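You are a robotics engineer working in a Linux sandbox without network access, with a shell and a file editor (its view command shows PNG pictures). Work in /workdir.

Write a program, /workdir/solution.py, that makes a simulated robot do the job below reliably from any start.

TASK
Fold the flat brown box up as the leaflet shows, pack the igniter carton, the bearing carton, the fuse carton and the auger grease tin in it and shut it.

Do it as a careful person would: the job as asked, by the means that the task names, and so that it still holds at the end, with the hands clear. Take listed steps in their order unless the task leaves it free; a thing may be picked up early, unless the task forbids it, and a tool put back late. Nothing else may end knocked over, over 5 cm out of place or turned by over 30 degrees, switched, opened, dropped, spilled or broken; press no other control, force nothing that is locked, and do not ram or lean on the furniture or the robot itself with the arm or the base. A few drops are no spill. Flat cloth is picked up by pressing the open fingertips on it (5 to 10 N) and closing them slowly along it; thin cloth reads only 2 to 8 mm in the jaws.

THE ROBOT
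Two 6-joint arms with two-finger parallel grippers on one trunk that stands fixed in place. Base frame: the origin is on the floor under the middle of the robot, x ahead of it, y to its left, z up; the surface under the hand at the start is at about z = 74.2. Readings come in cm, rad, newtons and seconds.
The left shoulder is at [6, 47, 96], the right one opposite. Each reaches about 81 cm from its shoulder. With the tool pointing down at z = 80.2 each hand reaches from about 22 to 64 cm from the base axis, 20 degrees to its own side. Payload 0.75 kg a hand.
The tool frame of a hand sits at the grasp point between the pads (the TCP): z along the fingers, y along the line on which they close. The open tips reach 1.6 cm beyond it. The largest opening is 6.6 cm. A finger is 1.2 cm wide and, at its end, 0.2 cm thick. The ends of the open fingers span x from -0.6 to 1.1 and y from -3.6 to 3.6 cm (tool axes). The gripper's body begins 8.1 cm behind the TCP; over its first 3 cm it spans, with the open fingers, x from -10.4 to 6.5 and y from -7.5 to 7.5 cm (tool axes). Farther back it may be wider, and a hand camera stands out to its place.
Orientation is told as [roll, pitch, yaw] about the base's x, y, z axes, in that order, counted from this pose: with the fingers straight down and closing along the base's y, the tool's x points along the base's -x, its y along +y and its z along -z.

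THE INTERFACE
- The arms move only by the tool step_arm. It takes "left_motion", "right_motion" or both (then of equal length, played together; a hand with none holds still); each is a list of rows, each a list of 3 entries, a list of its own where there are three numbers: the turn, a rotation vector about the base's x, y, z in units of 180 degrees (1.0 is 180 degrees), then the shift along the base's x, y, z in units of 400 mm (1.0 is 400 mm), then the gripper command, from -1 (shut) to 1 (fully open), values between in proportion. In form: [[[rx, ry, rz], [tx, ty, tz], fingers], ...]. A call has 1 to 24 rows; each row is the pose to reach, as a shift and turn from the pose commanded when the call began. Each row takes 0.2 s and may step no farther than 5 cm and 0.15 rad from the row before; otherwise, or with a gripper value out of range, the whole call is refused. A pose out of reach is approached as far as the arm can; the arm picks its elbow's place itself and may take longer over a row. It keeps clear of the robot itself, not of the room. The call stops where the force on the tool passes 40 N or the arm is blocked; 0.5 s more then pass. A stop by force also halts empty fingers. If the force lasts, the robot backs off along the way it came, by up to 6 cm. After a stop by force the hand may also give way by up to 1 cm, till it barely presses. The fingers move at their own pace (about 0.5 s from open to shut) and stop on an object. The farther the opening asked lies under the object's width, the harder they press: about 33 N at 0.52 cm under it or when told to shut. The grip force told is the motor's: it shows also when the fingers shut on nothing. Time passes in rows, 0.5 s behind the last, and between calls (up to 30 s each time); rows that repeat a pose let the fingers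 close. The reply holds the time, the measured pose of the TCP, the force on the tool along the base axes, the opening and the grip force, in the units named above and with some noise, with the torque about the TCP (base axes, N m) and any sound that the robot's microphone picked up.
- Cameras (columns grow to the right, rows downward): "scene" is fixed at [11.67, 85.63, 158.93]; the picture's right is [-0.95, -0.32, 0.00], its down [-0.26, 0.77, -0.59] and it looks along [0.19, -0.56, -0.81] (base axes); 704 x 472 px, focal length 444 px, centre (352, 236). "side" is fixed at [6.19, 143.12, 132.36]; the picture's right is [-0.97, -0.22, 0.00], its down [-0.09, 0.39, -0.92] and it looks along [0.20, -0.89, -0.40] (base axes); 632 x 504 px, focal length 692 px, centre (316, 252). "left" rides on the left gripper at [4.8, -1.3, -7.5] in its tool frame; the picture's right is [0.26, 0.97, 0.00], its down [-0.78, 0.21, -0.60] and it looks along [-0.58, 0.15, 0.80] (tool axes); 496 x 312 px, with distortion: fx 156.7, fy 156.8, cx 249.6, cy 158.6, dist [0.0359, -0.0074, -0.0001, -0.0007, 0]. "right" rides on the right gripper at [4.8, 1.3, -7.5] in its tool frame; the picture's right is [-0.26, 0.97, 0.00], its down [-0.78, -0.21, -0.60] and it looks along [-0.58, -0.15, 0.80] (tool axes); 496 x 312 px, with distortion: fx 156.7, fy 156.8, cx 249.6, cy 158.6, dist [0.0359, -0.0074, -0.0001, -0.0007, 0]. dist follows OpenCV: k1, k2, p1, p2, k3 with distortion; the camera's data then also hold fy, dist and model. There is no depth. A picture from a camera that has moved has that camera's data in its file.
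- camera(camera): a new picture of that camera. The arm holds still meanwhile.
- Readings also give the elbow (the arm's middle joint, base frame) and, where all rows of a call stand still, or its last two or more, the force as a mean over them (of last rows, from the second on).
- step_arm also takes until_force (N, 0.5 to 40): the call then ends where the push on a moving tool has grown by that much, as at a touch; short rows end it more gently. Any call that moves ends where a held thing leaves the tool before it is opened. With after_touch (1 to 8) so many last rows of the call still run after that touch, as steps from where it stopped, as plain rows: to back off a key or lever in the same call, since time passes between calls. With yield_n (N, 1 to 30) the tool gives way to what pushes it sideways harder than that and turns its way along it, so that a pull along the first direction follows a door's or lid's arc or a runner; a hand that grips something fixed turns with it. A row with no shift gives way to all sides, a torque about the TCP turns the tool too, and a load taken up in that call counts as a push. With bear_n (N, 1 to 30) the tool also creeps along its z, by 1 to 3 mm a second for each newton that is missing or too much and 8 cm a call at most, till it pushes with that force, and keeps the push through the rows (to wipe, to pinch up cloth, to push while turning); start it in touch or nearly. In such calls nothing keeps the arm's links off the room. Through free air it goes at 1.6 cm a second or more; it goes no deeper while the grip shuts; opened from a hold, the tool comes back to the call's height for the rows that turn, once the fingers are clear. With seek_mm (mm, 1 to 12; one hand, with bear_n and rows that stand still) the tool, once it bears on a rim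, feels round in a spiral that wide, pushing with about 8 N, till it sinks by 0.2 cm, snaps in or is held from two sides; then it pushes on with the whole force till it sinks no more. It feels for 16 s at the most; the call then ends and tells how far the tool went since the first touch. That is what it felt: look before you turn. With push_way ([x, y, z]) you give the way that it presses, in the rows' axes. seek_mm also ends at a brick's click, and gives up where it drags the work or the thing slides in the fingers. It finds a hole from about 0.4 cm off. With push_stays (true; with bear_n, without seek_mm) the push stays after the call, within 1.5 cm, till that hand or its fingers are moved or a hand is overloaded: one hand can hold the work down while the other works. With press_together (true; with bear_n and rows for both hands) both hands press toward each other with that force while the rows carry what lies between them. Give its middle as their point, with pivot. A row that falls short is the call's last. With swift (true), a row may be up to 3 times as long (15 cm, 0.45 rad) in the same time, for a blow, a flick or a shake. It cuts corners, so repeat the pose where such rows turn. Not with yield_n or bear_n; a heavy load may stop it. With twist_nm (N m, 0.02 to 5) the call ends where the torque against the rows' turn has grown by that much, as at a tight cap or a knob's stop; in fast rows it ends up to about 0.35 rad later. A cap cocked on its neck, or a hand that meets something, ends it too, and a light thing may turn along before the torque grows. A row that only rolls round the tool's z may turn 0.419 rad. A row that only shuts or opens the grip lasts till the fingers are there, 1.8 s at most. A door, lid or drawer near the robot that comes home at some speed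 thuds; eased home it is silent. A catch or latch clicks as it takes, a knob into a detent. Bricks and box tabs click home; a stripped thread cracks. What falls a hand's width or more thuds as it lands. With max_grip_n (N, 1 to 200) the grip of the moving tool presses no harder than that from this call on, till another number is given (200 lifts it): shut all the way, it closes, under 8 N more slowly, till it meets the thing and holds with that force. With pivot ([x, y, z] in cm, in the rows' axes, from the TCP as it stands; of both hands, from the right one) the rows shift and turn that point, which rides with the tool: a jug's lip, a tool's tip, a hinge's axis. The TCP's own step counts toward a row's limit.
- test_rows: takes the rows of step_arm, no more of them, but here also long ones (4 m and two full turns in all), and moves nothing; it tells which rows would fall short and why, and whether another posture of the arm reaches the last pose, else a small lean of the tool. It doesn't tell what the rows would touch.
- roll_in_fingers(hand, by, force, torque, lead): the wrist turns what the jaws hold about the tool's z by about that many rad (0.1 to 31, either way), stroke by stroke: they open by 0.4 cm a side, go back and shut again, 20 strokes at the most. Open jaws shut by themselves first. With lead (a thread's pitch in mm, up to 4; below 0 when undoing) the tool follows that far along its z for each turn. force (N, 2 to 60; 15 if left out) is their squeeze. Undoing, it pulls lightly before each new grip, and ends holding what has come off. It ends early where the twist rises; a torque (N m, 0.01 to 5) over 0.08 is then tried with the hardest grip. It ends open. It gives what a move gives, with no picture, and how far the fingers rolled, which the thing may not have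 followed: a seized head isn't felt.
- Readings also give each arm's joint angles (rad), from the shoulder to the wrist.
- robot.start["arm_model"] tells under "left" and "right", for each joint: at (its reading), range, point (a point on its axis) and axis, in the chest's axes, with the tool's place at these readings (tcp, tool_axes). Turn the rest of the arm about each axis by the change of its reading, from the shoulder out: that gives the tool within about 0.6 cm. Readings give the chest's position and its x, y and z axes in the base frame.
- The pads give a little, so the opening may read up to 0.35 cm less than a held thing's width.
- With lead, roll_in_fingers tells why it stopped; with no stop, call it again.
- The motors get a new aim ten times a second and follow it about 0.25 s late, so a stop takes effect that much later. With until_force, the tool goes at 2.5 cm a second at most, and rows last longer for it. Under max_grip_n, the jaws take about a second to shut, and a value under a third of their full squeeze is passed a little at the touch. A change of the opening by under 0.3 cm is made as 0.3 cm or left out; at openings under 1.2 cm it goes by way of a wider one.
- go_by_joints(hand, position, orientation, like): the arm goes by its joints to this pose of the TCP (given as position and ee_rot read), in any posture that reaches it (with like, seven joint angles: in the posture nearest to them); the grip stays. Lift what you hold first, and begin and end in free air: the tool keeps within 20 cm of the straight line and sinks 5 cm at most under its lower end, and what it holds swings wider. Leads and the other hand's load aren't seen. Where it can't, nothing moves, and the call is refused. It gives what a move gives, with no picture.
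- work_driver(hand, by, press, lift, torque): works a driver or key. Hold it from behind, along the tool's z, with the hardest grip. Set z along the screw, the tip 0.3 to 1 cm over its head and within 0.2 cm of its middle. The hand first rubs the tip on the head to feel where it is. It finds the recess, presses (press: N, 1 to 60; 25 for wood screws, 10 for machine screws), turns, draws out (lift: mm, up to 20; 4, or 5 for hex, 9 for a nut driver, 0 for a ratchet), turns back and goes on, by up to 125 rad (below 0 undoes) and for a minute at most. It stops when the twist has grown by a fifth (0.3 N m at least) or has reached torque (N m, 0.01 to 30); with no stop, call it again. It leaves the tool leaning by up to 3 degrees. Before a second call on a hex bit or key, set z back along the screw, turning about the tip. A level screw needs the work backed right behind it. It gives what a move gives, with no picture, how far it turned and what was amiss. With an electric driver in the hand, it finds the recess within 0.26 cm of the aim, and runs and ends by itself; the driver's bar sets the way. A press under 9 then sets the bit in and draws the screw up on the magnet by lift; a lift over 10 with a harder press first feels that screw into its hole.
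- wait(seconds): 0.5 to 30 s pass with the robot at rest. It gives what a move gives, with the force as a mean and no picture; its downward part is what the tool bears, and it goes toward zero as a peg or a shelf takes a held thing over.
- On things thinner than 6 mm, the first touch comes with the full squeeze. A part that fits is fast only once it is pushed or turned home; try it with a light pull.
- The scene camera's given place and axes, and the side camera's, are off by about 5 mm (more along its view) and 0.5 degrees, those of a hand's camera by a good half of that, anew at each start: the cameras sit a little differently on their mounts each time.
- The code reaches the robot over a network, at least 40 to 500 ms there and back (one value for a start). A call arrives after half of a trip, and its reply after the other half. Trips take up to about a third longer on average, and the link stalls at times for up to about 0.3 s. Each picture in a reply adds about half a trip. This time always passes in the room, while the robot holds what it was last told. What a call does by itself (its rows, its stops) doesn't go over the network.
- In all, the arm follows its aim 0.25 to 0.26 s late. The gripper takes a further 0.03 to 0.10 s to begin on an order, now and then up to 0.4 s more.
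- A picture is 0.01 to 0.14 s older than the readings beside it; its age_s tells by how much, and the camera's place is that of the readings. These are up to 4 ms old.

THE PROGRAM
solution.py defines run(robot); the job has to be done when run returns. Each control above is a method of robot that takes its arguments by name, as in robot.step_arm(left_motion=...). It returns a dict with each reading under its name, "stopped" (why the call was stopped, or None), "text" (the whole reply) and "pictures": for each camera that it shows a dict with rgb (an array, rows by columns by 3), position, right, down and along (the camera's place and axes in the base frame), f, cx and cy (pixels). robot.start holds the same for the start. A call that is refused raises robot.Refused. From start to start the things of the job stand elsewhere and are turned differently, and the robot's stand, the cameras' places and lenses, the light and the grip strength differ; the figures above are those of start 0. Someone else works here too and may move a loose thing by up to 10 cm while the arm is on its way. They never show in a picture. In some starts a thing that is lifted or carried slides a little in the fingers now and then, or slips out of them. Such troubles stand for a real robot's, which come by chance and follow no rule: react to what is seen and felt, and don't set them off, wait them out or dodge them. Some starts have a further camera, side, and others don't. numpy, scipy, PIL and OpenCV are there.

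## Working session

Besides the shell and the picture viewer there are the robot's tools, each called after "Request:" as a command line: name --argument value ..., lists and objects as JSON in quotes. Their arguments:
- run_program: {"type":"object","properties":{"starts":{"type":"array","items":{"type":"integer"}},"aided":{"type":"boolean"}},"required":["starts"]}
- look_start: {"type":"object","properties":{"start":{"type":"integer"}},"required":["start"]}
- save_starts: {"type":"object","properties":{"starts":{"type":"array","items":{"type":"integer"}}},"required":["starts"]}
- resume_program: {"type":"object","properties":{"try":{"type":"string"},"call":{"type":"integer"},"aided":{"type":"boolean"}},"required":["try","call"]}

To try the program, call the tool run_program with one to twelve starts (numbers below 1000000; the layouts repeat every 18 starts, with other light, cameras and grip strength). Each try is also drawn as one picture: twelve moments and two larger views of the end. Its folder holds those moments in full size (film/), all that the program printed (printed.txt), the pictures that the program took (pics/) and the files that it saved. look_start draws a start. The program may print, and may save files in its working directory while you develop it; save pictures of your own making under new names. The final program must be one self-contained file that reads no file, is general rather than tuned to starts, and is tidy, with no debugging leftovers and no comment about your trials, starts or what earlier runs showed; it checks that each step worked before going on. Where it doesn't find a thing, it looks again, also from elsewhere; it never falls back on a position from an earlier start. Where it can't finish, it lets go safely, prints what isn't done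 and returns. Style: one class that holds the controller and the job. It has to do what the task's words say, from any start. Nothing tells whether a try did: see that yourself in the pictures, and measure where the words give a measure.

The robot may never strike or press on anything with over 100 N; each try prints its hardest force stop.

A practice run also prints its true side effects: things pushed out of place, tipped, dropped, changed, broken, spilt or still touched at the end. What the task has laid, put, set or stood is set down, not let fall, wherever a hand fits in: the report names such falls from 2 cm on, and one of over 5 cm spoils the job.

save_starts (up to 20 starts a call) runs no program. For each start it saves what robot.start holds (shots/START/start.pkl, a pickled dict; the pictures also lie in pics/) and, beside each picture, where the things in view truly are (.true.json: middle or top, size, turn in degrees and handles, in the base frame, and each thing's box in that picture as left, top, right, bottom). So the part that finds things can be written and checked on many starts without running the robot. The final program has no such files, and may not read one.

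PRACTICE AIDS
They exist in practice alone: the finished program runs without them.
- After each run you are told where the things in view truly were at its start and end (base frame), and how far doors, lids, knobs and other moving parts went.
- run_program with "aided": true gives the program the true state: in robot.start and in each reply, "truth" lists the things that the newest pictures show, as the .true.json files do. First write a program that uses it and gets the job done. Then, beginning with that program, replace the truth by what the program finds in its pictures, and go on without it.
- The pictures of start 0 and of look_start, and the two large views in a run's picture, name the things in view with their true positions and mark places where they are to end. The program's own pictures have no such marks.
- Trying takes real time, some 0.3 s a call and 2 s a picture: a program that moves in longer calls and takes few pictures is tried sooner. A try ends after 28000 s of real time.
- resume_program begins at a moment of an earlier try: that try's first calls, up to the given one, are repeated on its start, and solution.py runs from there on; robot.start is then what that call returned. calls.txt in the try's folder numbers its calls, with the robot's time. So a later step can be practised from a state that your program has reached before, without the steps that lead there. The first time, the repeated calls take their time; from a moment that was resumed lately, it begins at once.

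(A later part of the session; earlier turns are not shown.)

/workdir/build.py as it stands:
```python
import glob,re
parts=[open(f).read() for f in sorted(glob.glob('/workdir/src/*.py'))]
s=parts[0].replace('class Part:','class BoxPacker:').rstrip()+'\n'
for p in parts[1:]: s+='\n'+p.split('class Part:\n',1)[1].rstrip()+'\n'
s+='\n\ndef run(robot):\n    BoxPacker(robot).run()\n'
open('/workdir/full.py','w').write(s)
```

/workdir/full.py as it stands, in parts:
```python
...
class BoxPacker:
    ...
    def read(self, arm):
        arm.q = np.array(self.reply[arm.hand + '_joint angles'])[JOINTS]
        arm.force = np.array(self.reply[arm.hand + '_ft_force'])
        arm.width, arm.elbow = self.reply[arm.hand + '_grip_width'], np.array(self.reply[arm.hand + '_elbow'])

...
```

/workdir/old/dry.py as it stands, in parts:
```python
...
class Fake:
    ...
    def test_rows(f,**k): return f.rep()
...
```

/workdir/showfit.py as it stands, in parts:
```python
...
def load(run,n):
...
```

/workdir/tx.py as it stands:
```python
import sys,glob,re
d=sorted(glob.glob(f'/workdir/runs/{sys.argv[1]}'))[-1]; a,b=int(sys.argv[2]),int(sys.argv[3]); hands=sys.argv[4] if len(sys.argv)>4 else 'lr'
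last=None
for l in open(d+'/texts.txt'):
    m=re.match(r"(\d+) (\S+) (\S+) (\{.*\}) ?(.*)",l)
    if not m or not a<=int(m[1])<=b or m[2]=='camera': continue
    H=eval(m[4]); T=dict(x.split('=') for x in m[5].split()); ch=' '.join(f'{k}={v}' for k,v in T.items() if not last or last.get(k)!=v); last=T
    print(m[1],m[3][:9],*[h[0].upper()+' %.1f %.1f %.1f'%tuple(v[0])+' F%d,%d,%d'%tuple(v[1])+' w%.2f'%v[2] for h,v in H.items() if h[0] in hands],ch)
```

```bash
cd /workdir; cat src/0_head.py src/9_tail.py
```

```text
"""Folds a flat mailer box up, packs three cartons and a tin in it and shuts it.

The box is tracked as a hinged model of its panels, fitted to the card's edges in the pictures; the same fit
measures the errors of the cameras and the arms. Each step is planned in the box's frame, checked by a new
look and repeated if it did not work. A step that cannot be done raises RuntimeError.

Lengths are in cm, forces in N and angles in degrees, except for joint angles and rotation vectors (rad).
The box's frame lies on the table under the middle of its floor: u runs from the near side wall to the far
one, and v from the front wall to the back wall, which carries the lid.
"""
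import re
from contextlib import suppress
from types import SimpleNamespace

import cv2
import numpy as np
from scipy.linalg import block_diag

HANDS = ('left', 'right')
X, Y, Z = np.eye(3)

# The robot: the joints that move, their stiffness (N m/rad), the widest grip and how far out a wrist is taken.
JOINTS = [0, 1, 3, 4, 5, 6]
STIFFNESS = np.array([180., 280, 280, 60, 110, 20])
OPEN = 6.6
EASY_REACH, FULL_REACH = 55.5, 58
FIRM_PUSH = 10.5

# The table's height and hue (log of red, green and blue over green), and the card's thickness.
TABLE = 74.2
TABLE_TONE = np.array([-0.14, 0, 0.13])
CARD = 0.3

# Length, width and height of each thing to pack, and the length and width of its label or lid.
IGNITER, BEARING, FUSE, TIN = 'igniter carton', 'bearing carton', 'fuse carton', 'auger grease tin'
GOODS = {IGNITER: (11.0, 3.2, 2.2, 10.0, 2.7), BEARING: (4.6, 4.6, 2.0, 4.1, 3.6),
         FUSE: (6.2, 3.8, 2.0, 5.8, 3.2), TIN: (4.8, 4.8, 2.1, 4.8, 4.8)}
# The hue of each one's body, how far that may vary, and its least saturation.
COLOURS = {IGNITER: (0, 15, 0.5), BEARING: (220, 20, 0.5), FUSE: (55, 14, 0.35), TIN: (125, 30, 0.4)}
GOODS_GRIP = 9
LEANS = (0, 12, -12, 22, -22, 32, -32, 40, -40)

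# Where the box is brought to be packed and shut (x, y, yaw), and where each thing goes in it (u, v, yaw).
PACKING_PLACE = np.array([34., -5, -3])
SLOTS = {IGNITER: (-2.7, 4.6, 0), BEARING: (5.9, 3.7, 0), FUSE: (-3.5, -3, 0), TIN: (4, -3, 0)}


def vec(*a):
    return np.array(a, float)


def unit(v):
    return np.asarray(v, float) / np.linalg.norm(v)


def turn(vector):
    return cv2.Rodrigues(np.asarray(vector, float))[0]


def rotvec(R):
    return cv2.Rodrigues(R)[0].ravel()


def rot(axis, degrees):
    return turn(unit(axis) * np.radians(degrees))


def cs(degrees):
    return np.cos(np.radians(degrees)), np.sin(np.radians(degrees))


def tool(yaw, lean_y=0, lean_x=0):
    """Fingers down and turned by yaw, then swung to point toward +y, then toward +x."""
    return rot(Y, -lean_x) @ rot(X, lean_y) @ rot(Z, yaw) @ np.diag([-1., 1, -1])


def pose_way(p, R, grip=None, push=(0, 0, 0), touch=1.6 * Z):
    """A waypoint: the TCP's pose, the opening, and the push that the hand's point touch exerts."""
    return SimpleNamespace(p=p, R=R, grip=grip, push=vec(*push), touch=touch, q=None)


def changed(way, **values):
    return SimpleNamespace(**{**vars(way), **values})


def mirrored(half):
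    return half + [(-u, v) for u, v in half[::-1]]


def ring(corners, count):
    """So many points along each edge of a polygon."""
    return np.linspace(corners, np.roll(corners, 1, 0), count).reshape(-1, 2)


def inside(polygon, points):
    """How far each point lies inside a polygon."""
    return np.array([cv2.pointPolygonTest(np.float32(polygon), (float(p[0]), float(p[1])), True) for p in points])


def gap_between(a, b):
    return -max(inside(a, ring(b, 5)).max(), inside(b, ring(a, 5)).max())


def blank():
    """The blank's panels: name, parent, a point on the crease, the way out from it, and the outline."""
    panels = [
        ('floor', None, (0, 0), (0, 0), mirrored([(10.15, -9.15), (10.15, 9.15)])),
        ('front', 'floor', (0, -9.15), (0, -1), mirrored([(10.3, -14.05), (10.3, -9.15)])),
        ('rim', 'front', (0, -14.05), (0, -1), mirrored([(9.85, -14.73), (9.85, -14.05)])),
        ('inner', 'rim', (0, -14.73), (0, -1),
         mirrored([(3.8, -19.3), (4.05, -19.6), (7.25, -19.6), (7.5, -19.3), (9.53, -19.3), (9.85, -14.73)])),
        ('back', 'floor', (0, 9.15), (0, 1), mirrored([(10.3, 9.15), (10.3, 14.09)])),
        ('lid', 'back', (0, 14.09), (0, 1), mirrored([(9.67, 14.09), (9.67, 31.4)])),
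        ('flap', 'lid', (0, 31.4), (0, 1), mirrored([(9.1, 31.4), (8.1, 35.4)]))]
    for m, end in ((1, 'far '), (-1, 'near ')):
        for name, parent, crease, way, outline in (
                ('side', 'floor', (10.15, 0), (1, 0), [(10.15, -8.8), (15.08, -8.8), (15.08, 8.8), (10.15, 8.8)]),
                ('front ear', end + 'side', (0, -8.8), (0, -1),
                 [(10.45, -8.8), (10.45, -14.7), (13.85, -14.7), (14.87, -12.85), (14.87, -8.8)]),
                ('back ear', end + 'side', (0, 8.8), (0, 1),
                 [(10.45, 8.8), (14.87, 8.8), (14.87, 12.7), (13.85, 14.53), (10.45, 14.53)]),
                ('wing', 'lid', (9.67, 0), (1, 0),
                 [(9.67, 14.6), (11, 15.2), (12.5, 16.9), (13.8, 19.3), (13.8, 29.1), (9.67, 30.7)])):
            flip = vec(m, 1)
            panels.append((end + name, parent, flip * crease, flip * way, (flip * outline)[::m]))
    return panels


PANELS = blank()
STATE = ['x', 'y', 'yaw'] + [panel[0] for panel in PANELS[1:]]


class Part:
    """Controls both arms, keeps track of the box and the goods, and does the job."""

    def __init__(self, robot):
        self.robot = robot
        self.reply = robot.start
        self.arms = {hand: self.new_arm(hand) for hand in HANDS}
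        self.carrying, self.clicks = None, 0

        self.cameras = {}
        for name, picture in robot.start['pictures'].items():
            self.cameras[name] = self.new_camera(name, picture)
        self.error_doubt = np.diag(np.concatenate([camera.doubt for camera in self.cameras.values()]) ** 2)
        self.errors = np.zeros(len(self.error_doubt))

        outlines = [self.outline(np.array(panel[4], float)) for panel in PANELS]
        self.owner = np.concatenate([[i] * len(points) for i, points in enumerate(outlines)])
        self.plain = np.vstack(outlines)
        self.box, self.doubt, self.last_seen = np.zeros((3, len(STATE)))

        self.goods, self.stations, self.upside_down = {}, {}, set()
        self.table = self.leaflet = self.free_line = self.overbend = None
        self.table_edge = 23
class Part:
    # ---------------------------------------------------------------- the job
    def attempt(self, what, step, done=None, tries=3):
        """Repeat a step till done() sees that it has worked; a step that checks itself needs no done."""
        for _ in range(tries):
            if done and done():
                return
            try:
                step()
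                if not done:
                    return
            except RuntimeError:
                self.recover()
        if not (done and done()):
            raise RuntimeError(f'{what} did not succeed')

    def recover(self):
        self.back_off()
        self.look(*HANDS)

    def prepare(self):
        """Find everything, and choose where the blank is to lie while each of its sides is folded."""
        self.survey()
        far_side_up = np.where(np.equal(STATE, 'far side'), 90., 0)
        self.stations = {'far': self.station(32.5, 7.3, 4), 'near': self.station(39.7, 5, 0.5, 8, far_side_up)}
        self.free_line = min(-19, self.stations['near'][1] - 22.5)

    def far_side(self):
        self.attempt('sliding the blank into place', lambda: self.drag(self.stations['far']))
        self.attempt('measuring the arms', self.calibrate)
        self.fold_side('far')

    def stages(self):
        return [('finding the things', self.prepare),
                ('making room on the table', self.clear_the_table),
                ('folding the far side', self.far_side),
                ('folding the near side', lambda: self.fold_side('near')),
                ('folding the front ears', lambda: self.fold_ears('front', 7)),
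                ('folding the front wall', self.fold_front),
                ('folding the back ears', lambda: self.fold_ears('back', 1)),
                ('folding the back wall', self.fold_back),
                ("folding the lid's wings and flap", self.fold_lid_edges),
                ('packing', self.pack),
                ('shutting the lid', lambda: self.attempt('shutting the lid', self.shut_lid, self.is_shut, 4))]

    def run(self):
        stages = self.stages()
        for i, (_, stage) in enumerate(stages):
            try:
                stage()
            except (RuntimeError, ValueError, cv2.error, self.robot.Refused) as trouble:
                with suppress(self.robot.Refused):
                    self.back_off()
                print(f"Stopped: {trouble}. Not done: {', '.join(what for what, _ in stages[i:])}.")
                return
        print('The box is folded, packed and shut.')
```

```bash
cd /workdir; grep -n "^ *39[2-6]\b" runs/097_start156/calls.txt | cut -c1-600; cat dev.py | head -150; grep -n "meet the robot" -r runs/*/log.txt | wc -l;  grep "meet the robot" -r runs/0[6-9]*/log.txt | cut -c1-260 | head -30
```

```text
392:392 666.9 s step_arm
393:393 671.6 s step_arm
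394:394 673.0 s step_arm
395:395 674.5 s step_arm
396:396 678.0 s step_arm
import pickle,time,traceback,sys,glob,json
from full import *
np.set_printoptions(precision=2,suppress=True,linewidth=200)
NAMES={'front':'front wall','rim':'wall top','inner':'inner wall','back':'back wall','lid':'lid','flap':'lid flap'}
for a,b in(('far','right'),('near','left')): NAMES.update({a+' side':b+' side',a+' front ear':b+' front ear',a+' back ear':b+' back ear',a+' wing':b+' lid wing'})
SHORT=dict(zip(STATE,'x y yaw FW WT IW BW L LF fS fFE fBE fW nS nFE nBE nW'.split()))
class Dev(BoxPacker):
    def __init__(s,robot):
        if len(robot.start.get('pictures',{}))<3: robot.start['pictures']=pickle.load(open('/workdir/shots/4/start.pkl','rb'))['pictures']
        super().__init__(robot)
    def dev(s,resume=None):
        s.out=open('log.txt','w'); s.n=0; s.seen={}; s.shown={}; s.t0=time.time()
        s.done=[]
        if resume=='auto':
            resume=None; sig=np.r_[s.arms['left'].q,s.arms['right'].q]; best=.012
            for f in sorted(glob.glob('/workdir/runs/*/sig_*.json'))[::-1][:600]:
                d=np.abs(np.array(json.load(open(f)))-sig).max()
                if d<best-.0005: best=d; resume=(f.split('/')[-2],int(f.split('_')[-1][:-5]))
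            s.log('resume',resume,best)
        if resume: s.__dict__.update(pickle.load(open('/workdir/runs/%s/state_%d.pkl'%resume,'rb')))
        if s.carrying is False: s.carrying=None
        s.note(s.reply); return s
    def save(s,tag=''):
        json.dump(np.r_[s.arms['left'].q,s.arms['right'].q].tolist(),open('sig_%d.json'%s.n,'w'))
        pickle.dump({k:v for k,v in s.__dict__.items() if k not in('robot','out','reply','t0','shown','survey_views','plain','owner')},open('state_%d.pkl'%s.n,'wb')); s.log('==',tag,'saved',s.n,'clock',s.reply.get('clock'),'real',round(time.time()-s.t0))
    def log(s,*a): print(*a,file=s.out,flush=True)
    def note(s,r):
        for t in r.get('truth',[]): s.seen[t['name'].replace('flat brown box ','').replace('flat brown box','box')]=dict(t,n=s.n)
    def call(s,name,**k):
        r=super().call(name,**k); s.n+=1; s.note(r)
        extra=[l for l in r['text'].split('\n') if l and not l.startswith(("stops so","left_",'right_','chest','clock','left joints','right joints','picture','camera'))]
        print(s.n,name,sys._getframe(2).f_code.co_name,{h:(s.tipof(h).round(1).tolist(),s.arms[h].force.round().tolist(),s.arms[h].width) for h in HANDS},s.truths(),file=open('texts.txt','a'))
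        if extra and name!='camera': s.log('   >>',s.n,' | '.join(extra)[:160])
        return r
    def tipof(s,h):
        a=s.arms[h]; p,R=s.true_pose(a); return s.axes.T@(p+R@a.touch-s.origin)
    def true_state(s):
        t=s.seen.get('box'); 
        if not t: return None
        yaw=t['yaw']
        for n,sg in(('front wall',-1),('back wall',1)):
            if n in s.seen:
                y=np.degrees(np.arctan2(sg*s.seen[n]['axis'][1],sg*s.seen[n]['axis'][0]))
                if abs(y-yaw)<1: yaw=(y+yaw)/2; break
        return np.array([*t['centre'][:2],yaw]+[s.seen.get(NAMES[n],{}).get('now',0) for n in STATE[3:]])
    def truths(s):
        T=s.true_state()
        return '' if T is None else ' '.join(f'{SHORT[n]}={v:.3g}' for n,v in zip(STATE,T) if abs(v)>.9)+f" tilt={s.seen['box']['tilt']}"*(s.seen['box']['tilt']>0)
    def compare(s,views,tag=''):
        T=s.true_state(); o=[]
        for i,n in enumerate(STATE[3:],3):
            stale='?' if T is not None and s.seen.get(NAMES[n],{}).get('n',0)<s.n-4 else ''
            e=0 if T is None else s.box[i]-T[i]
            if abs(s.box[i]-s.shown.get(n,0))>3 or abs(e-s.shown.get(n+'e',0))>4 and not stale:
                o.append(f'{SHORT[n]}={s.box[i]:.0f}'+(f'~{s.doubt[i]:.0f}' if s.doubt[i]>2.5 else '')+(f'({T[i]:.0f}{stale})' if abs(e)>2.5 else '')); s.shown[n]=s.box[i]; s.shown[n+'e']=e
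        s.log(f'#{s.n} {tag}',*s.box[:3].round(1),'' if T is None else 'e'+str((s.box[:3]-T[:3]).round(1)),f'q={s.borne_out(views):.2f}',*o)
    def fit(s,views,tune=False):
        before=s.box.copy(),s.doubt.copy(); ok=super().fit(views,tune); f=sys._getframe(1)
        while f.f_code.co_name in('look','watch','fit','watch_lid'): f=f.f_back
        T=s.true_state(); e=np.zeros(3) if T is None else s.box[:3]-T[:3]; last=getattr(s,'last_e',e); s.last_e=e
        if f.f_code.co_name!='approach' or not ok or np.any(np.abs(e-last)>(.3,.3,1)) or np.abs(s.box-before[0])[3:].max()>6 or np.abs(s.box-before[0])[:2].max()>1: s.compare(views,f.f_code.co_name+('' if ok else ' BAD'))
        pickle.dump(([(v.camera.name,v.q,v.K,v.rgb.astype('u1')) for v in views],before,s.box,s.errors,s.true_state()),open(f'fit_{s.n}.pkl','wb'))
        return ok
    def play(s,aims,o):
        k=getattr(s,'fine',0)
        if not k: return super().play(aims,o)
        for i in range(0,len(aims),k): super().play(aims[i:i+k],o)
    def everything(s,last='shut'):
        names='prepare clear_the_table far_side near_side front_ears fold_front back_ears lid_up wings pack shut'.split()
        try:
            for n,(_,f) in list(zip(names,s.stages()))[:names.index(last)+1]:
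                if n in s.done: continue
                f(); s.done.append(n); s.save(n)
        except Exception as e: s.log('FAILED',repr(e),[f'{f.name}:{f.lineno}' for f in traceback.extract_tb(e.__traceback__)[1:]]); s.log(s.truths())
    def learn(s,arm,moved):
        print(s.n,arm.hand,round(s.true_pose(arm)[0][2]-s.true_pose(arm,arm.goal)[0][2],2),arm.force[2],file=open('free.txt','a'))
        super().learn(arm,moved)
    def still_there(s,name,view):
        b=s.goods[name]; ok=super().still_there(name,view)
        if not ok: s.log('   >> MISS',s.n,name,'z%.1f'%s.here(view.camera.name).p[2],b,s.goods[name],s.seen[name]['centre'] if name in s.seen else '')
        return ok
    def looks_the_same(s,name,a,b):
        if getattr(s,'dry',0): return True
        ok=super().looks_the_same(name,a,b)
        if not ok: s.log('   >> UNLIKE',s.n,name,s.goods[name],s.seen[name]['centre'] if name in s.seen else '')
        return ok
    def pull_clear(s,name,pose):
        f=lambda:[s.seen[name][k] for k in('centre','yaw','tilt','n')] if name in s.seen else ''
        s.log('   >> PULL',s.n,name,pose,f()); super().pull_clear(name,pose); s.log('   >>   ->',s.n,f())
    def recover(s):
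        t=sys.exc_info()[1]
        s.log('TROUBLE',s.n,str(t)[:90],[f'{f.name}:{f.lineno}' for f in traceback.extract_tb(t.__traceback__)[1:-1]],s.truths()[:90])
        if getattr(s,'strict',0): raise KeyError('strict')
        super().recover()
Trouble=RuntimeError
39
runs/065_start14/log.txt:   >> 164 left hand out of reach, approached as far as the arm can: row 1 (row 1: the arm would meet the robot's body; short by 1.2 cm and 0.035 rad)
runs/065_start14/log.txt:   >> 179 left hand out of reach, approached as far as the arm can: row 1 (row 1: the arm would meet the robot's body; short by 1.4 cm and 0.035 rad)
runs/065_start14/log.txt:   >> 193 left hand out of reach, approached as far as the arm can: row 1 (row 1: the arm would meet the robot's body; short by 1.1 cm and 0.017 rad)
runs/065_start14/log.txt:   >> 194 left hand out of reach, approached as far as the arm can: row 2 (row 2: the arm would meet the robot's body; short by 0.9 cm and 0.017 rad)
runs/065_start14/log.txt:   >> 195 left hand out of reach, approached as far as the arm can: row 1 (row 1: the arm would meet the robot's body; short by 0.4 cm and 0.0 rad)
runs/065_start14/log.txt:   >> 223 left hand out of reach, approached as far as the arm can: row 1 (row 1: the arm would meet the robot's body; short by 0.4 cm and 0.0 rad)
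runs/065_start14/log.txt:   >> 224 left hand out of reach, approached as far as the arm can: row 1 (row 1: the arm would meet the robot's body; short by 1.4 cm and 0.017 rad)
runs/065_start3/log.txt:   >> 204 right hand out of reach, approached as far as the arm can: row 1 (row 1: the arm would meet the robot's body; short by 0.4 cm and 0.017 rad)
runs/065_start3/log.txt:   >> 213 right hand out of reach, approached as far as the arm can: row 1 (row 1: the arm would meet the robot's body; short by 0.9 cm and 0.017 rad)
runs/068_start3/log.txt:   >> 188 right hand out of reach, approached as far as the arm can: row 1 (row 1: the arm would meet the robot's body; short by 1.0 cm and 0.017 rad)
runs/071_start3/log.txt:   >> 190 right hand out of reach, approached as far as the arm can: row 1 (row 1: the arm would meet the robot's body; short by 0.8 cm and 0.017 rad)
runs/073_start10/log.txt:   >> 198 right hand out of reach, approached as far as the arm can: row 1 (row 1: the arm would meet the robot's body; short by 1.3 cm and 0.035 rad)
runs/073_start10/log.txt:   >> 224 right hand out of reach, approached as far as the arm can: row 1 (row 1: the arm would meet the robot's body; short by 0.7 cm and 0.017 rad)
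runs/074_start17/log.txt:   >> 173 right hand out of reach, approached as far as the arm can: row 1 (row 1: the arm would meet the robot's body; short by 0.3 cm and 0.0 rad)
runs/074_start17/log.txt:   >> 178 right hand out of reach, approached as far as the arm can: row 1 (row 1: the arm would meet the robot's body; short by 1.5 cm and 0.035 rad)
runs/074_start17/log.txt:   >> 214 right hand out of reach, approached as far as the arm can: row 1 (row 1: the arm would meet the robot's body; short by 2.1 cm and 0.052 rad)
runs/076_start21/log.txt:   >> 191 right hand out of reach, approached as far as the arm can: row 1 (row 1: the arm would meet the robot's body; short by 1.3 cm and 0.035 rad)
runs/081_start125/log.txt:   >> 175 right hand out of reach, approached as far as the arm can: row 1 (row 1: the arm would meet the robot's body; short by 0.8 cm and 0.017 rad)
runs/081_start129/log.txt:   >> 206 right hand out of reach, approached as far as the arm can: row 1 (row 1: the arm would meet the robot's body; short by 1.0 cm and 0.017 rad)
runs/081_start129/log.txt:   >> 228 right hand out of reach, approached as far as the arm can: row 1 (row 1: the arm would meet the robot's body; short by 0.4 cm and 0.017 rad)
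runs/083_start136/log.txt:   >> 166 right hand out of reach, approached as far as the arm can: row 1 (row 1: the arm would meet the robot's body; short by 0.4 cm and 0.0 rad)
runs/097_start156/log.txt:   >> 198 left hand out of reach, approached as far as the arm can: row 1 (row 1: the arm would meet the robot's body; short by 0.8 cm and 0.017 rad)
runs/097_start156/log.txt:   >> 394 left hand out of reach, approached as far as the arm can: row 3 (row 3: the arm would meet the robot's body; short by 0.9 cm and 0.0 rad)
runs/097_start156/log.txt:   >> 395 left hand out of reach, approached as far as the arm can: row 3 (row 3: the arm would meet the robot's body; short by 0.7 cm and 0.0 rad)
runs/097_start162/log.txt:   >> 245 right hand out of reach, approached as far as the arm can: row 1 (row 1: the arm would meet the robot's body; short by 0.7 cm and 0.017 rad)
```

```bash
cd /workdir; python3 - <<'E'
s=open('dev.py').read()
if 'SHORTTEXT' not in s:
    s=s.replace("""        return r
    def tipof""","""        if 'short by' in r['text']: print('SHORTTEXT',s.n,r['text'],{a:len(b) for a,b in k.items() if a.endswith('motion')},file=open('short.txt','a'))
        return r
    def tipof""")
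open('dev.py','w').write(s)
E
cat shim.py; python3 tx.py 097_start156 195 203; sed -n 196,200p runs/097_start156/calls.txt; python3 tx.py 097_start162 243 248;  sed -n 243,247p runs/097_start162/calls.txt; python3 -c "
import pickle;d=pickle.load(open('shots/4/start.pkl','rb'));print(d['arm_model']['left'])"
```

```text
import sys; sys.path.insert(0,'/workdir')
from dev import *
def run(robot):
    Dev(robot).dev('auto').everything()
195 play L -9.0 5.9 1.9 F1,-2,2 w6.60 R -9.1 -5.8 2.1 F-1,-4,1 w6.60 x=40 y=5.1 fS=87.3 fFE=-12.9 fBE=-13
196 play L -9.1 5.9 0.9 F1,-2,2 w6.60 R -9.1 -5.9 0.7 F0,0,2 w6.60 
197 play L -9.3 6.2 0.2 F0,1,11 w6.58 R -9.2 -5.9 0.6 F-2,-7,22 w6.60 fS=87.2
198 play L -9.3 6.2 0.2 F2,-3,16 w6.60 R -9.2 -6.0 0.6 F3,8,20 w6.58 y=5
199 play L -9.4 6.2 0.2 F3,-2,14 w5.38 R -9.3 -6.1 0.6 F3,8,20 w5.85 x=39.9
200 play L -9.6 6.2 0.2 F-3,2,17 w5.35 R -9.4 -6.2 0.5 F1,2,18 w5.69 nS=8.5
201 play L -9.4 6.1 0.2 F-1,0,21 w6.50 R -9.4 -6.3 0.5 F1,2,24 w5.65 fS=87.1 nS=8.3
202 play L -9.2 6.0 0.2 F2,-3,-1 w6.55 R -9.4 -6.3 0.5 F0,0,26 w5.65 
203 play L -9.3 6.0 0.2 F0,-1,14 w6.58 R -9.3 -6.2 0.5 F0,3,20 w5.65 
196 336.6 s step_arm
197 337.8 s step_arm
198 338.9 s step_arm
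199 340.9 s step_arm
200 343.0 s step_arm
243 play L -10.5 6.2 0.3 F-4,0,26 w5.67 R -9.6 -6.2 0.3 F-1,2,26 w6.51 x=39.6 y=5.2 fS=87.1 fFE=-12.9 fBE=-12.9 nS=5.4
244 play L -10.5 6.1 0.3 F-4,0,28 w5.32 R -9.6 -6.3 0.5 F1,4,2 w6.59 x=39.5 y=5.3 nS=5.3
245 play L -10.2 6.2 0.3 F0,-2,19 w4.64 R -9.6 -6.6 0.4 F4,6,18 w6.56 x=39.4
246 play L -10.2 6.2 0.3 F-3,0,26 w4.64 R -10.2 -6.5 0.4 F0,6,16 w5.02 
247 play L -10.8 6.2 0.4 F-8,4,28 w4.62 R -10.7 -6.6 0.3 F-4,3,16 w4.72 nS=17.9
248 play L -10.7 6.1 0.4 F-5,4,24 w4.62 R -10.8 -6.6 0.4 F-6,-2,16 w4.56 x=39.5 y=5.2 nS=32.5
243 335.2 s step_arm
244 337.0 s step_arm
245 337.9 s step_arm
246 339.9 s step_arm
247 341.6 s step_arm
{'at': [0.94876, 0.51435, 0.0, 0.92555, 0.00192, 1.71705, 0.94789], 'range': [[-3.05433, 3.05433], [-1.81514, 1.22173], [0.0, 0.0], [0.03491, 3.10669], [-3.05433, 3.05433], [-1.8326, 2.19911], [-3.05433, 3.05433]], 'point': [[6.0, 47.0, -4.8], [6.0, 47.0, 0.0], [6.0, 47.0, 0.0], [17.62, 30.79, 23.19], [29.17, 14.68, 25.8], [34.95, 6.62, 27.11], [34.84, 6.74, 16.63]], 'axis': [[0.0, 0.0, -1.0], [0.8127, 0.5827, 0.0], [0.0, 0.0, 0.0], [0.8127, 0.5827, 0.0], [-0.5777, 0.8058, -0.1306], [0.8129, 0.5825, -0.0019], [0.0105, -0.0113, 0.9999]], 'slides': [False, False, False, False, False, False, False], 'tcp': [34.75, 6.85, 7.14], 'tool_axes': [[-1.0, 0.0003, 0.0097], [0.0004, 0.9999, 0.0113], [-0.0097, 0.0113, -0.9999]]}
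```

```bash
cd /workdir; python3 build.py; cp shim.py solution.py; grep -n SHORTTEXT dev.py
```

```text
34:        if 'short by' in r['text']: print('SHORTTEXT',s.n,r['text'],{a:len(b) for a,b in k.items() if a.endswith('motion')},file=open('short.txt','a'))
```

Request:
resume_program --try "097_start156" --call 352 --aided true

```text
start 156: the program ran to its end; ended at 804 s after 120 calls; force stops 0; side effects: none; picture: runs/098_start156/film.png
truly, at the start (base frame, cm): flat brown box middle [40.1, 10.2, 74.3], turned 23.0 degrees; igniter carton middle [37.2, -23.3, 75.3], turned -79.0 degrees; flat brown box inside top [40.0, 10.4, 74.5], turned 23.0 degrees; bearing carton middle [52.7, -25.2, 75.2], turned -90.0 degrees; fuse carton middle [48.3, -16.1, 75.2], turned 92.0 degrees; auger grease tin middle [49.2, -38.7, 75.3], turned -178.0 degrees; flat brown box left side middle [28.5, 5.3, 74.3], turned to 0.0 degrees (shut 90.0, open 0.0); flat brown box front wall middle [44.6, -0.4, 74.3], turned to -0.0 degrees (shut 90.0, open 0.0); flat brown box left front ear middle [33.1, -5.5, 74.3], turned to -0.0 degrees (shut 90.0, open 0.0); flat brown box wall top middle [45.7, -3.0, 74.3], turned to -0.0 degrees (shut 90.0, open 0.0); flat brown box back wall middle [35.5, 20.9, 74.3], turned to -0.0 degrees (shut 90.0, open 0.0); flat brown box left back ear middle [23.9, 15.9, 74.3], turned to 0.0 degrees (shut 90.0, open 0.0); flat brown box inner wall middle [46.8, -5.5, 74.3], turned to -0.0 degrees (shut 90.0, open 0.0); flat brown box right side middle [51.7, 15.2, 74.3], turned to 0.0 degrees (shut 90.0, open 0.0); flat brown box right front ear middle [56.3, 4.4, 74.3], turned to -0.0 degrees (shut 90.0, open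 0.0); flat brown box right back ear middle [47.1, 25.8, 74.3], turned to 0.0 degrees (shut 90.0, open 0.0)
truly, at the end (base frame, cm): flat brown box middle [34.1, -1.3, 74.4], turned -2.0 degrees; igniter carton middle [30.6, -23.0, 75.3], turned -1.0 degrees; flat brown box inside top [34.1, -1.1, 74.5], turned -2.0 degrees; bearing carton middle [52.7, -25.2, 75.2], turned -90.0 degrees; fuse carton middle [26.9, -29.0, 75.2], turned -179.0 degrees; auger grease tin middle [49.2, -38.7, 75.3], turned -178.0 degrees; flat brown box wall top middle [33.9, -10.2, 79.3], turned to 89.2 degrees (shut 90.0, open 0.0); flat brown box front wall middle [33.9, -10.5, 76.8], turned to 89.4 degrees (shut 90.0, open 0.0); flat brown box inner wall middle [33.9, -9.8, 76.9], turned to 89.9 degrees (shut 90.0, open 0.0); flat brown box lid flap middle [35.0, 30.5, 82.1], turned to 1.3 degrees (shut 90.0, open 0.0); flat brown box left side middle [23.9, -1.0, 76.8], turned to 89.1 degrees (shut 90.0, open 0.0); flat brown box right side middle [44.2, -1.6, 76.8], turned to 90.6 degrees (shut 90.0, open 0.0); flat brown box lid middle [34.7, 20.7, 77.8], turned to 23.5 degrees (shut 90.0, open 0.0); flat brown box right back ear middle [41.7, 7.4, 76.8], turned to 87.5 degrees (shut 90.0, open 0.0); flat brown box left lid wing middle [23.1, 21.3, 77.9], turned to 0.1 degrees (shut 90.0, open 0.0); flat brown box right lid wing middle [46.3, 20.7, 77.9], turned to 0.1 degrees (shut 90.0, open 0.0)
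truly, parts that move: flat brown box left side turns from 90 (shut) to 0 (open) degrees: 0 at the start, 0 to 151.7 on the way, 89.1 at the end; flat brown box front wall turns from 90 (shut) to 0 (open) degrees: -0 at the start, -0 to 90 on the way, 89.4 at the end; flat brown box left front ear turns from 90 (shut) to 0 (open) degrees: -0 at the start, -48.5 to 156.8 on the way, 89.6 at the end; flat brown box wall top turns from 90 (shut) to 0 (open) degrees: -0 at the start, -0 to 97.5 on the way, 89.2 at the end; flat brown box back wall turns from 90 (shut) to 0 (open) degrees: -0 at the start, -0.4 to 3 on the way, -0 at the end; flat brown box left back ear turns from 90 (shut) to 0 (open) degrees: 0 at the start, -48.5 to 45.4 on the way, 45.3 at the end; flat brown box inner wall turns from 90 (shut) to 0 (open) degrees: -0 at the start, -0 to 110.2 on the way, 89.9 at the end; flat brown box right side turns from 90 (shut) to 0 (open) degrees: 0 at the start, 0 to 146.5 on the way, 90.6 at the end
```

```bash
cd /workdir; cat runs/098_start156/short.txt | cut -c1-900; tail -8 runs/098_start156/log.txt; python3 tx.py 098_start156 36 48
```

```text
SHORTTEXT 394 clock: 672.5
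left_position: [25.44, 15.11, 76.45]
left_ee_rot: [0.089, -0.382, -1.684]
left_ft_force: [-2.4, 2.3, 1.6]
left_torque: [0.0, 0.02, 0.0]
left_grip_width: 3.03
left_grip_force: 0.0
left_joint angles: [0.92, 0.386, 0.0, 2.278, 0.965, 0.236, -1.667]
left_elbow: [16.19, 33.59, 121.6]
left hand out of reach, approached as far as the arm can: row 4 (row 4: the arm would meet the robot's body; short by 1.1 cm and 0.0 rad)
right_position: [36.4, -2.11, 76.71]
right_ee_rot: [0.47, 0.046, -0.07]
right_ft_force: [1.4, 3.0, 17.9]
right_torque: [0.13, -0.01, 0.01]
right_grip_width: 0.0
right_grip_force: 25.3
right_joint angles: [0.864, 0.735, 0.0, 1.557, 0.597, 0.569, 0.48]
right_elbow: [21.9, -28.4, 114.28]
left joints allow a turn about the tool's z of: [0.0, -2.793]
chest position: [-0.02, 0.01, 95.98]
chest axes: [[1.0, 0.0, 0.0002], [0.0, 1.0, -0.0001], [-0.0002, 0.0001, 1.0]] {'left_motion': 12}
SHORTTEXT 395 clock: 673.9
left_position: [25.68, 14.3, 76.44]
left_ee_rot: [0.091, -0.382, -1.681]
left_ft_force: [-1.8, 2.5, 2.2]
left_torque: [0.0, -0.04, 0.02]
left_grip_width: 2.43
left_grip_force: 0.0
left_joint angles: [0.932, 0.4, 0.0, 2.251, 0.92, 0.237, -1.606]
left_elbow: [16.21, 33.21, 121.31]
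left hand out of reach, approached as far as the arm can: row 3 (row 3: the arm would meet the robot's body; short by 0.8 cm and 0.0 rad)
right_position: [36.4, -2.11, 76.71]
right_ee_rot: [0.47, 0.046, -0.07]
right_ft_force: [1.2, 3.3, 18.6]
right_torque: [0.14, 0.04, -0.02]
right_grip_width: 0.0
right_grip_force: 24.8
right_joint angles: [0.864, 0.735, 0.0, 1.557, 0.597, 0.569, 0.48]
right_elbow: [21.9, -28.4, 114.28]
left joints allow a turn about the tool's z of: [0.0, -2.793]
chest position: [-0.02, 0.01, 95.98]
chest axes: [[1.0, 0.0, 0.0002], [0.0, 1.0, -0.0001], [-0.0002, 0.0001, 1.0]] {'left_motion': 9}
   >> 395 left hand out of reach, approached as far as the arm can: row 3 (row 3: the arm would meet the robot's body; short by 0.8 cm and 0.0 rad)
#401 bend_ear 35.4 0.8 0.8 e[-0.4 -0.2  0.8] q=1.00 nBE=83~30(45)
== back_ears saved 402 clock 686.1 real 89
#430 raise_lid 34.7 -0.2 -0.4 e[-0.3 -0.1  0.7] q=1.00 L=21
#451 raise_lid 34.3 -0.8 -0.6 e[-0.3 -0.2  0.5] q=1.00
#472 raise_lid 33.7 -1.5 -1.0 e[-0.4 -0.2  0.9] q=1.00 L=25
FAILED RuntimeError('raising the back wall did not succeed') ['fold_back:1707', 'attempt:1787']
x=34.1 y=-1.3 yaw=-1.86 FW=89.4 WT=89.2 IW=89.9 L=23.5 LF=1.3 fS=90.6 fFE=89.6 fBE=87.5 nS=89.1 nFE=89.6 nBE=45.3
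```

```bash
cd /workdir; grep -h "out of reach" runs/0[5-9]*/log.txt | sed -E 's/^ *>> [0-9]+ //; s/[0-9.]+/N/g; s/(N, )+/N, /g' | sort | uniq -c | sort -rn | head -20; cat src/4_sides.py
```

```text
     15 right hand out of reach, approached as far as the arm can: row N (row N: the arm would meet the robot's body; short by N cm and N rad)
     12 left hand out of reach, approached as far as the arm can: row N (row N: the arm would meet the robot's body; short by N cm and N rad)
      3 TROUBLE N the igniter carton is out of reach ['<lambda>:N', 'transfer:N', 'line_up:N', 'search_goods:N', 'inspect:N', 'pull_clear:N'] x=N y=-N yaw=-N FW=N WT=N IW=N BW=N L=N LF=N fS=N fFE=N fBE=N
      1 right hand out of reach, approached as far as the arm can: row N (row N: the arm would meet the other arm; short by N cm and N rad)
      1 left hand out of reach, approached as far as the arm can: row N (row N: the arm would meet the other arm; short by N cm and N rad)
      1 TROUBLE N the igniter carton is out of reach ['<lambda>:N', 'transfer:N', 'line_up:N', 'pull_clear:N'] x=N y=-N yaw=-N FW=N WT=N IW=N BW=N L=N LF=N fS=N fFE=N fBE=N
class Part:
    # ---------------------------------------------------------------- shifting the box
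    def station(self, x, y, clearance, stiff=0.4, box=None):
        """A place near x and y that keeps the box off the leaflet; stiff weighs a retreat toward the robot."""
        points = self.shape(np.r_[0, 0, 0, (self.box if box is None else box)[3:]])[0]
        points = points[(points[:, 0] > 9) & (points[:, 2] < TABLE + 1)][::3]

        def cost(place):
            crowding = clearance + inside(self.leaflet, points @ rot(Z, place[2]).T + place).max()
            retreat = x + 0.1 * abs(place[2]) - place[0]
            return 3 * max(0, crowding) + stiff * max(0, retreat) + np.abs(place - (x, y, 0)) @ (0.3, 0.2, 0.06)

        return min((vec(x + dx, y + dy, yaw) for dx in np.arange(-4, 1.3, 0.25) for dy in range(-4, 3, 2)
                    for yaw in range(-6, 13, 2) if dy + yaw / 3 <= 1), key=cost)

    def stands_at(self, place, within=(2, 2, 7)):
        return np.all(np.abs(place - self.box[:3]) < within)

    def drag(self, place):
        """Slide the flat blank under the fingertips, feeling its height anew on the way; both hands if they reach."""
        def point(v):
            return vec(np.clip(31 - self.box[0] + v * cs(self.box[2])[1], 0, 8), v, CARD)

        def fingers(points, push=0, rise=0):
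            return {hand: self.spot(at + rise * Z, tool(0) if hand == 'left' else tool(90, 25), grip=0, push=-push * Z)
                    for hand, at in points.items()}

        for patience in np.linspace(1, 2.5, 8):
            if self.stands_at(place, patience * vec(0.7, 1.5, 3)):
                return
            both = self.reaches('right', fingers({'right': point(-12)}, rise=-1)['right'])
            points = {'left': point(19), 'right': point(-12)} if both else {'left': point(4)}
            self.approach(lambda: fingers(points), gaps=(3, 0.7), max_grip_n=200)
            gap, yaw = place - self.box[:3], self.box[2]
            self.bear(**fingers(points, 10))
            points = {hand: self.tip(hand) for hand in points}
            way = np.r_[1.05 * gap[:2] + 0.3 * unit(gap[:2] + 1e-6), both * (gap[2] + np.clip(gap[2], -2, 2))]
            stages = int(np.linalg.norm(way[:2]) / 5) + 1
            for _ in range(stages):
                self.box[:3] += way / stages
                self.move(**fingers(points, 10), step=1.5, dwell=0)
                for hand, at in points.items():
                    at[2] = self.tip(hand)[2] - 0.03
            self.move(**fingers(points, rise=4))
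            self.box[:3] = place if both else np.r_[place[:2], yaw / 2]
            self.doubt[:3] = 1 + np.abs(gap) / 5 + (0, 0, 8 * (not both))
            self.look(*HANDS, tune=True)
        raise RuntimeError('the flat box does not slide into place')

    def carry(self, hand, hold, place):
        """Slide the box to a place by a wall, at the waypoint hold(grip)."""
        for _ in range(3):
            if self.stands_at(place, (0.45, 1.2, 2.5)):
                return
            self.approach(lambda: {hand: hold(4.5)}, gaps=(4, 0), height=7, max_grip_n=200)
            self.move(**{hand: hold(0)}, dwell=3)
            self.box[:3] = place
            self.move(**{hand: hold(0)}, step=2)
            self.move(**{hand: hold(4.5)}, dwell=2)
            self.move(**{hand: self.raised(hold(4.5), 4)})
            self.look(*HANDS)

    def far_wall(self, grip):
        """The left hand's hold on the far side wall, leaning in and away from what stands beyond."""
        return self.spot((9.45, 2, 2.6), tool(90, -22, 16), grip=grip)

    # ---------------------------------------------------------------- the sides
    def break_side(self, end, slant):
        """Lift a flat side: both hands pinch from its edge to the floor, take a deeper hold in turn and bend it."""
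        m = 1 if end == 'far' else -1
        pivots = {'left': vec(m * 9.1, 6, CARD), 'right': vec(m * 9.1, -6, CARD)}
        leans = {'left': ([0], [0]), 'right': ([9, 42], [25, 17 if m > 0 else 25])}

        def pinch(hands, tilt, width=None, rise=0., grip=None):
            push = np.interp(tilt, [9, 24, 42], [19, 14, 12]) * (rise == 0)
            return {hand: self.spot(pivots[hand] + rise * Z, tool(90, np.interp(tilt, *leans[hand]), m * tilt), -m * X,
                                    width or self.arms[hand].width, grip, -push * Z) for hand in hands}

        def shut(hands, force):
            self.bear(**pinch(hands, slant, OPEN))
            pivots.update({hand: self.tip(hand) for hand in hands})
            self.move(**pinch(hands, slant, 6.0, grip=4.1), max_grip_n=force, dwell=5)

        def let_go(hand, tilt):
            self.move(**pinch([hand], tilt, rise=0.1), dwell=0)
            self.move(**pinch([hand], tilt, OPEN, 0.1, OPEN), dwell=2)

        def check(least):
            if max(self.arms[hand].width for hand in HANDS) < least:
                raise RuntimeError(f'the {end} side slipped from the fingers')

        if m < 0:
            self.carry('left', self.far_wall, self.stations['near'])
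        self.approach(lambda: pinch(HANDS, slant, OPEN, grip=OPEN))
        self.expect(end + ' side', 15, 15)
        shut(HANDS, 9)
        check(5.2)
        self.move(**pinch(HANDS, 5), swing=0.04)
        for hand in sorted(HANDS, key=lambda hand: self.arms[hand].width):
            check(5.0)
            self.move(**pinch([hand], 5, OPEN, grip=OPEN), dwell=2)
            shut([hand], 11 if hand == 'left' else 13)
        for tilt in (9, 24):
            check(4.3)
            self.move(**pinch(HANDS, tilt), swing=0.05)
            for hand in HANDS:
                pivots[hand] = vec(m * (14.7 - self.arms[hand].width), pivots[hand][1], self.tip(hand)[2])
        let_go('left', 24)
        leans['left'] = [0], [-12]
        self.move(**pinch(['left'], 22, OPEN))
        self.move(**pinch(['right'], 42), swing=0.05)
        let_go('right', 42)
        self.move(*([pinch([hand], 0, OPEN, rise)[hand] for rise in (0.3, 8)] for hand in HANDS))
        self.look(*HANDS)

    def sweep_side(self, end):
        """With the floor held down, bend a side far enough over for it to spring back upright."""
        m, name = 1 if end == 'far' else -1, end + ' side'

        def hold():
            return self.spot((0, 5, CARD), tool(-90, -35), grip=0, push=-15 * Z)

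        def finger(u, height, push=(0, 0, 0)):
            R = tool(90, 28, m * np.interp(u, [10, 15], [0, 2]))
            return self.spot((m * u, -4.5, height), R, m * X, OPEN, OPEN, push)

        def beside():
            c, s = cs(self.angle(name))
            return finger(11.35 + 4.93 * c, max(0.2, 4.93 * s - 1.8))

        def bend(angle, push=0):
            c, s = cs(angle)
            r, drop = np.interp(angle, [80, 120], [4.93, 4.0]), np.interp(angle, [80, 120], [1.6, 0])
            return finger(10.15 + r * c + 0.15 * s, max(0.2 + 0.05 * push, 0.15 + r * s - 0.15 * c - drop),
                          (-m * push * (s if angle > 90 else 1), 0, push * min(c, 0)))

        def short():
            u, _, height = self.tip('right')
            return self.overbend - np.degrees(np.arctan2(height - 0.15, m * u - 10.15))

        self.approach(lambda: {'left': hold(), 'right': beside()}, max_grip_n=200)
        self.bear(left=hold())
        self.move(right=beside(), dwell=2)
        start, top = self.angle(name), 150
        self.expect(name, 70, 25)
        self.move(right=bend(start, 6), step=0.5)
        self.move(right=[bend(angle, 6) for angle in np.linspace(start, top, int(top - start) // 6 + 2)[1:]], step=0.7)
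        for _ in range(2 if m > 0 else 1):
            if short() > (1.5 if m > 0 else 3):
                top = min(top + (1.5 if m > 0 else 1.1) * short(), 172)
                self.move(right=bend(top, 6), step=0.5)
        self.move(right=self.anchored('right', bend(top, 11)))
        for _ in range(4):
            self.call('wait', seconds=2)
            if short() < -3:
                break
        self.move(right=[bend(135), bend(115), finger(13, 7)])
        self.move(left=self.here('left', 3 * Z))
        self.expect(name, 85, 10)
        ears = end + ' front ear', end + ' back ear'
        for ear in ears:
            self.expect(ear, -15, 14)
        self.look(*HANDS)
        for ear in ears:
            self.expect(ear, min(map(self.angle, ears)), 6)
        if self.angle(name) > 65:
            self.overbend += np.clip((87.5 - self.angle(name)) / 0.7, -8, 8)

    def fold_side(self, end):
        """Stand a side wall up; each new pinch is made at another slant, and a low side is swept only once."""
        name, self.overbend = end + ' side', 147
        slants, least = [-3, -1.5, -4.5, -2, -3.5, -2.5] * 2, 11

        def step():
            nonlocal least
            if self.angle(name) > least:
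                least = 19
                self.sweep_side(end)
            else:
                least = 11
                self.break_side(end, slants.pop())

        self.attempt(f'folding the {name}', step, lambda: self.angle(name) > 82, len(slants) - 1)
        if self.angle(name) < 85:
            self.attempt(f'straightening the {name}', step)
```

```bash
cd /workdir; cat > solution.py <<'E'
import re
def run(robot):
    print(robot.start['left_position'],robot.start['left_ee_rot'],robot.start['left_joint angles'])
    for dy in (2,0,-2,-4,-6,-8,-10):
        rows=[[[0,0,0],[-dx*.5/40,dy/40,0],0] for dx in range(0,20)]
        r=robot.test_rows(left_motion=rows)
        print(dy,r['text'][:330].replace('\n',' | '))
E
```

```text
(no output)
```

Request:
resume_program --try "097_start156" --call 393

```text
start 156: the program ran to its end; ended at 674 s after 7 calls; force stops 0; side effects: spares box is still touched; picture: runs/099_start156/film.png
truly, at the start (base frame, cm): flat brown box middle [40.1, 10.2, 74.3], turned 23.0 degrees; igniter carton middle [37.2, -23.3, 75.3], turned -79.0 degrees; flat brown box inside top [40.0, 10.4, 74.5], turned 23.0 degrees; bearing carton middle [52.7, -25.2, 75.2], turned -90.0 degrees; fuse carton middle [48.3, -16.1, 75.2], turned 92.0 degrees; auger grease tin middle [49.2, -38.7, 75.3], turned -178.0 degrees; flat brown box left side middle [28.5, 5.3, 74.3], turned to 0.0 degrees (shut 90.0, open 0.0); flat brown box front wall middle [44.6, -0.4, 74.3], turned to -0.0 degrees (shut 90.0, open 0.0); flat brown box left front ear middle [33.1, -5.5, 74.3], turned to -0.0 degrees (shut 90.0, open 0.0); flat brown box wall top middle [45.7, -3.0, 74.3], turned to -0.0 degrees (shut 90.0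, open 0.0); flat brown box back wall middle [35.5, 20.9, 74.3], turned to -0.0 degrees (shut 90.0, open 0.0); flat brown box left back ear middle [23.9, 15.9, 74.3], turned to 0.0 degrees (shut 90.0, open 0.0); flat brown box inner wall middle [46.8, -5.5, 74.3], turned to -0.0 degrees (shut 90.0, open 0.0); flat brown box right side middle [51.7, 15.2, 74.3], turned to 0.0 degrees (shut 90.0, open 0.0); flat brown box right front ear middle [56.3, 4.4, 74.3], turned to -0.0 degrees (shut 90.0, open 0.0); flat brown box right back ear middle [47.1, 25.8, 74.3], turned to 0.0 degrees (shut 90.0, open 0.0)
truly, at the end (base frame, cm): flat brown box middle [35.8, 1.0, 74.3], turned 0.0 degrees; igniter carton middle [30.6, -23.0, 75.3], turned -1.0 degrees; flat brown box inside top [35.8, 1.2, 74.5], turned 0.0 degrees; bearing carton middle [52.7, -25.2, 75.2], turned -90.0 degrees; fuse carton middle [26.9, -29.0, 75.2], turned -179.0 degrees; auger grease tin middle [49.2, -38.7, 75.3], turned -178.0 degrees; flat brown box left back ear middle [27.6, 11.8, 76.8], turned to 45.6 degrees (shut 90.0, open 0.0); flat brown box inner wall middle [35.8, -7.4, 76.8], turned to 88.9 degrees (shut 90.0, open 0.0); flat brown box front wall middle [35.8, -8.2, 76.8], turned to 89.4 degrees (shut 90.0, open 0.0); flat brown box wall top middle [35.8, -7.8, 79.3], turned to 90.3 degrees (shut 90.0, open 0.0); flat brown box back wall middle [35.8, 12.7, 74.3], turned to 0.0 degrees (shut 90.0, open 0.0); flat brown box left lid wing middle [24.2, 24.1, 74.4], turned to 0.1 degrees (shut 90.0, open 0.0); flat brown box lid middle [35.8, 23.8, 74.3], turned to -0.0 degrees (shut 90.0, open 0.0); flat brown box right side middle [45.9, 1.0, 76.8], turned to 90.4 degrees (shut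 90.0, open 0.0); flat brown box left side middle [25.7, 1.0, 76.8], turned to 90.1 degrees (shut 90.0, open 0.0); flat brown box right back ear middle [43.2, 10.0, 76.8], turned to 87.8 degrees (shut 90.0, open 0.0)
truly, parts that move: flat brown box left side turns from 90 (shut) to 0 (open) degrees: 0 at the start, 0 to 90.1 on the way, 90.1 at the end; flat brown box front wall turns from 90 (shut) to 0 (open) degrees: -0 at the start, -0 to 89.5 on the way, 89.4 at the end; flat brown box left front ear turns from 90 (shut) to 0 (open) degrees: -0 at the start, -0 to -0 on the way, -0 at the end; flat brown box wall top turns from 90 (shut) to 0 (open) degrees: -0 at the start, -0 to 91.3 on the way, 90.3 at the end; flat brown box back wall turns from 90 (shut) to 0 (open) degrees: -0 at the start, -0.3 to 0.1 on the way, 0 at the end; flat brown box left back ear turns from 90 (shut) to 0 (open) degrees: 0 at the start, -25.1 to 45.6 on the way, 45.6 at the end; flat brown box inner wall turns from 90 (shut) to 0 (open) degrees: -0 at the start, -0 to 89.2 on the way, 88.9 at the end; flat brown box right side turns from 90 (shut) to 0 (open) degrees: 0 at the start, 0 to 90.4 on the way, 90.4 at the end
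[28.53, 17.01, 76.11] [0.078, -0.375, -1.675] [0.805, 0.407, 0.0, 2.25, 0.923, 0.29, -1.724]
2 left hand would fall short: row 9, 10, 11, 12, 13, 14, 15, 16, 17, 18, 19, 20 (row 9: the arm would meet the robot's body; short by 0.7 cm and 0.0 rad; no clear posture reaches the last pose from here)
0 left hand would fall short: row 9, 10, 11, 12, 13, 14, 15, 16, 17, 18, 19, 20 (row 9: the arm would meet the robot's body; short by 0.7 cm and 0.0 rad; no clear posture reaches the last pose from here)
-2 left hand would fall short: row 9, 10, 11, 12, 13, 14, 15, 16, 17, 18, 19, 20 (row 9: the arm would meet the robot's body; short by 0.7 cm and 0.0 rad; no clear posture reaches the last pose from here)
-4 left hand would fall short: row 9, 10, 11, 12, 13, 14, 15, 16, 17, 18, 19, 20 (row 9: the arm would meet the robot's body; short by 0.7 cm and 0.0 rad; no clear posture reaches the last pose from here)
-6 left hand would fall short: row 9, 10, 11, 12, 13, 14, 15, 16, 17, 18, 19, 20 (row 9: the arm would meet the robot's body; short by 0.8 cm and 0.0 rad; no clear posture reaches the last pose from here)
-8 left hand would fall short: row 9, 10, 11, 12, 13, 14, 15, 16, 17, 18, 19, 20 (row 9: the arm would meet the robot's body; short by 0.8 cm and 0.0 rad; no clear posture reaches the last pose from here)
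-10 left hand would fall short: row 9, 10, 11, 12, 13, 14, 15, 16, 17, 18, 19, 20 (row 9: the arm would meet the robot's body; short by 0.8 cm and 0.0 rad; no clear posture reaches the last pose from here)
```

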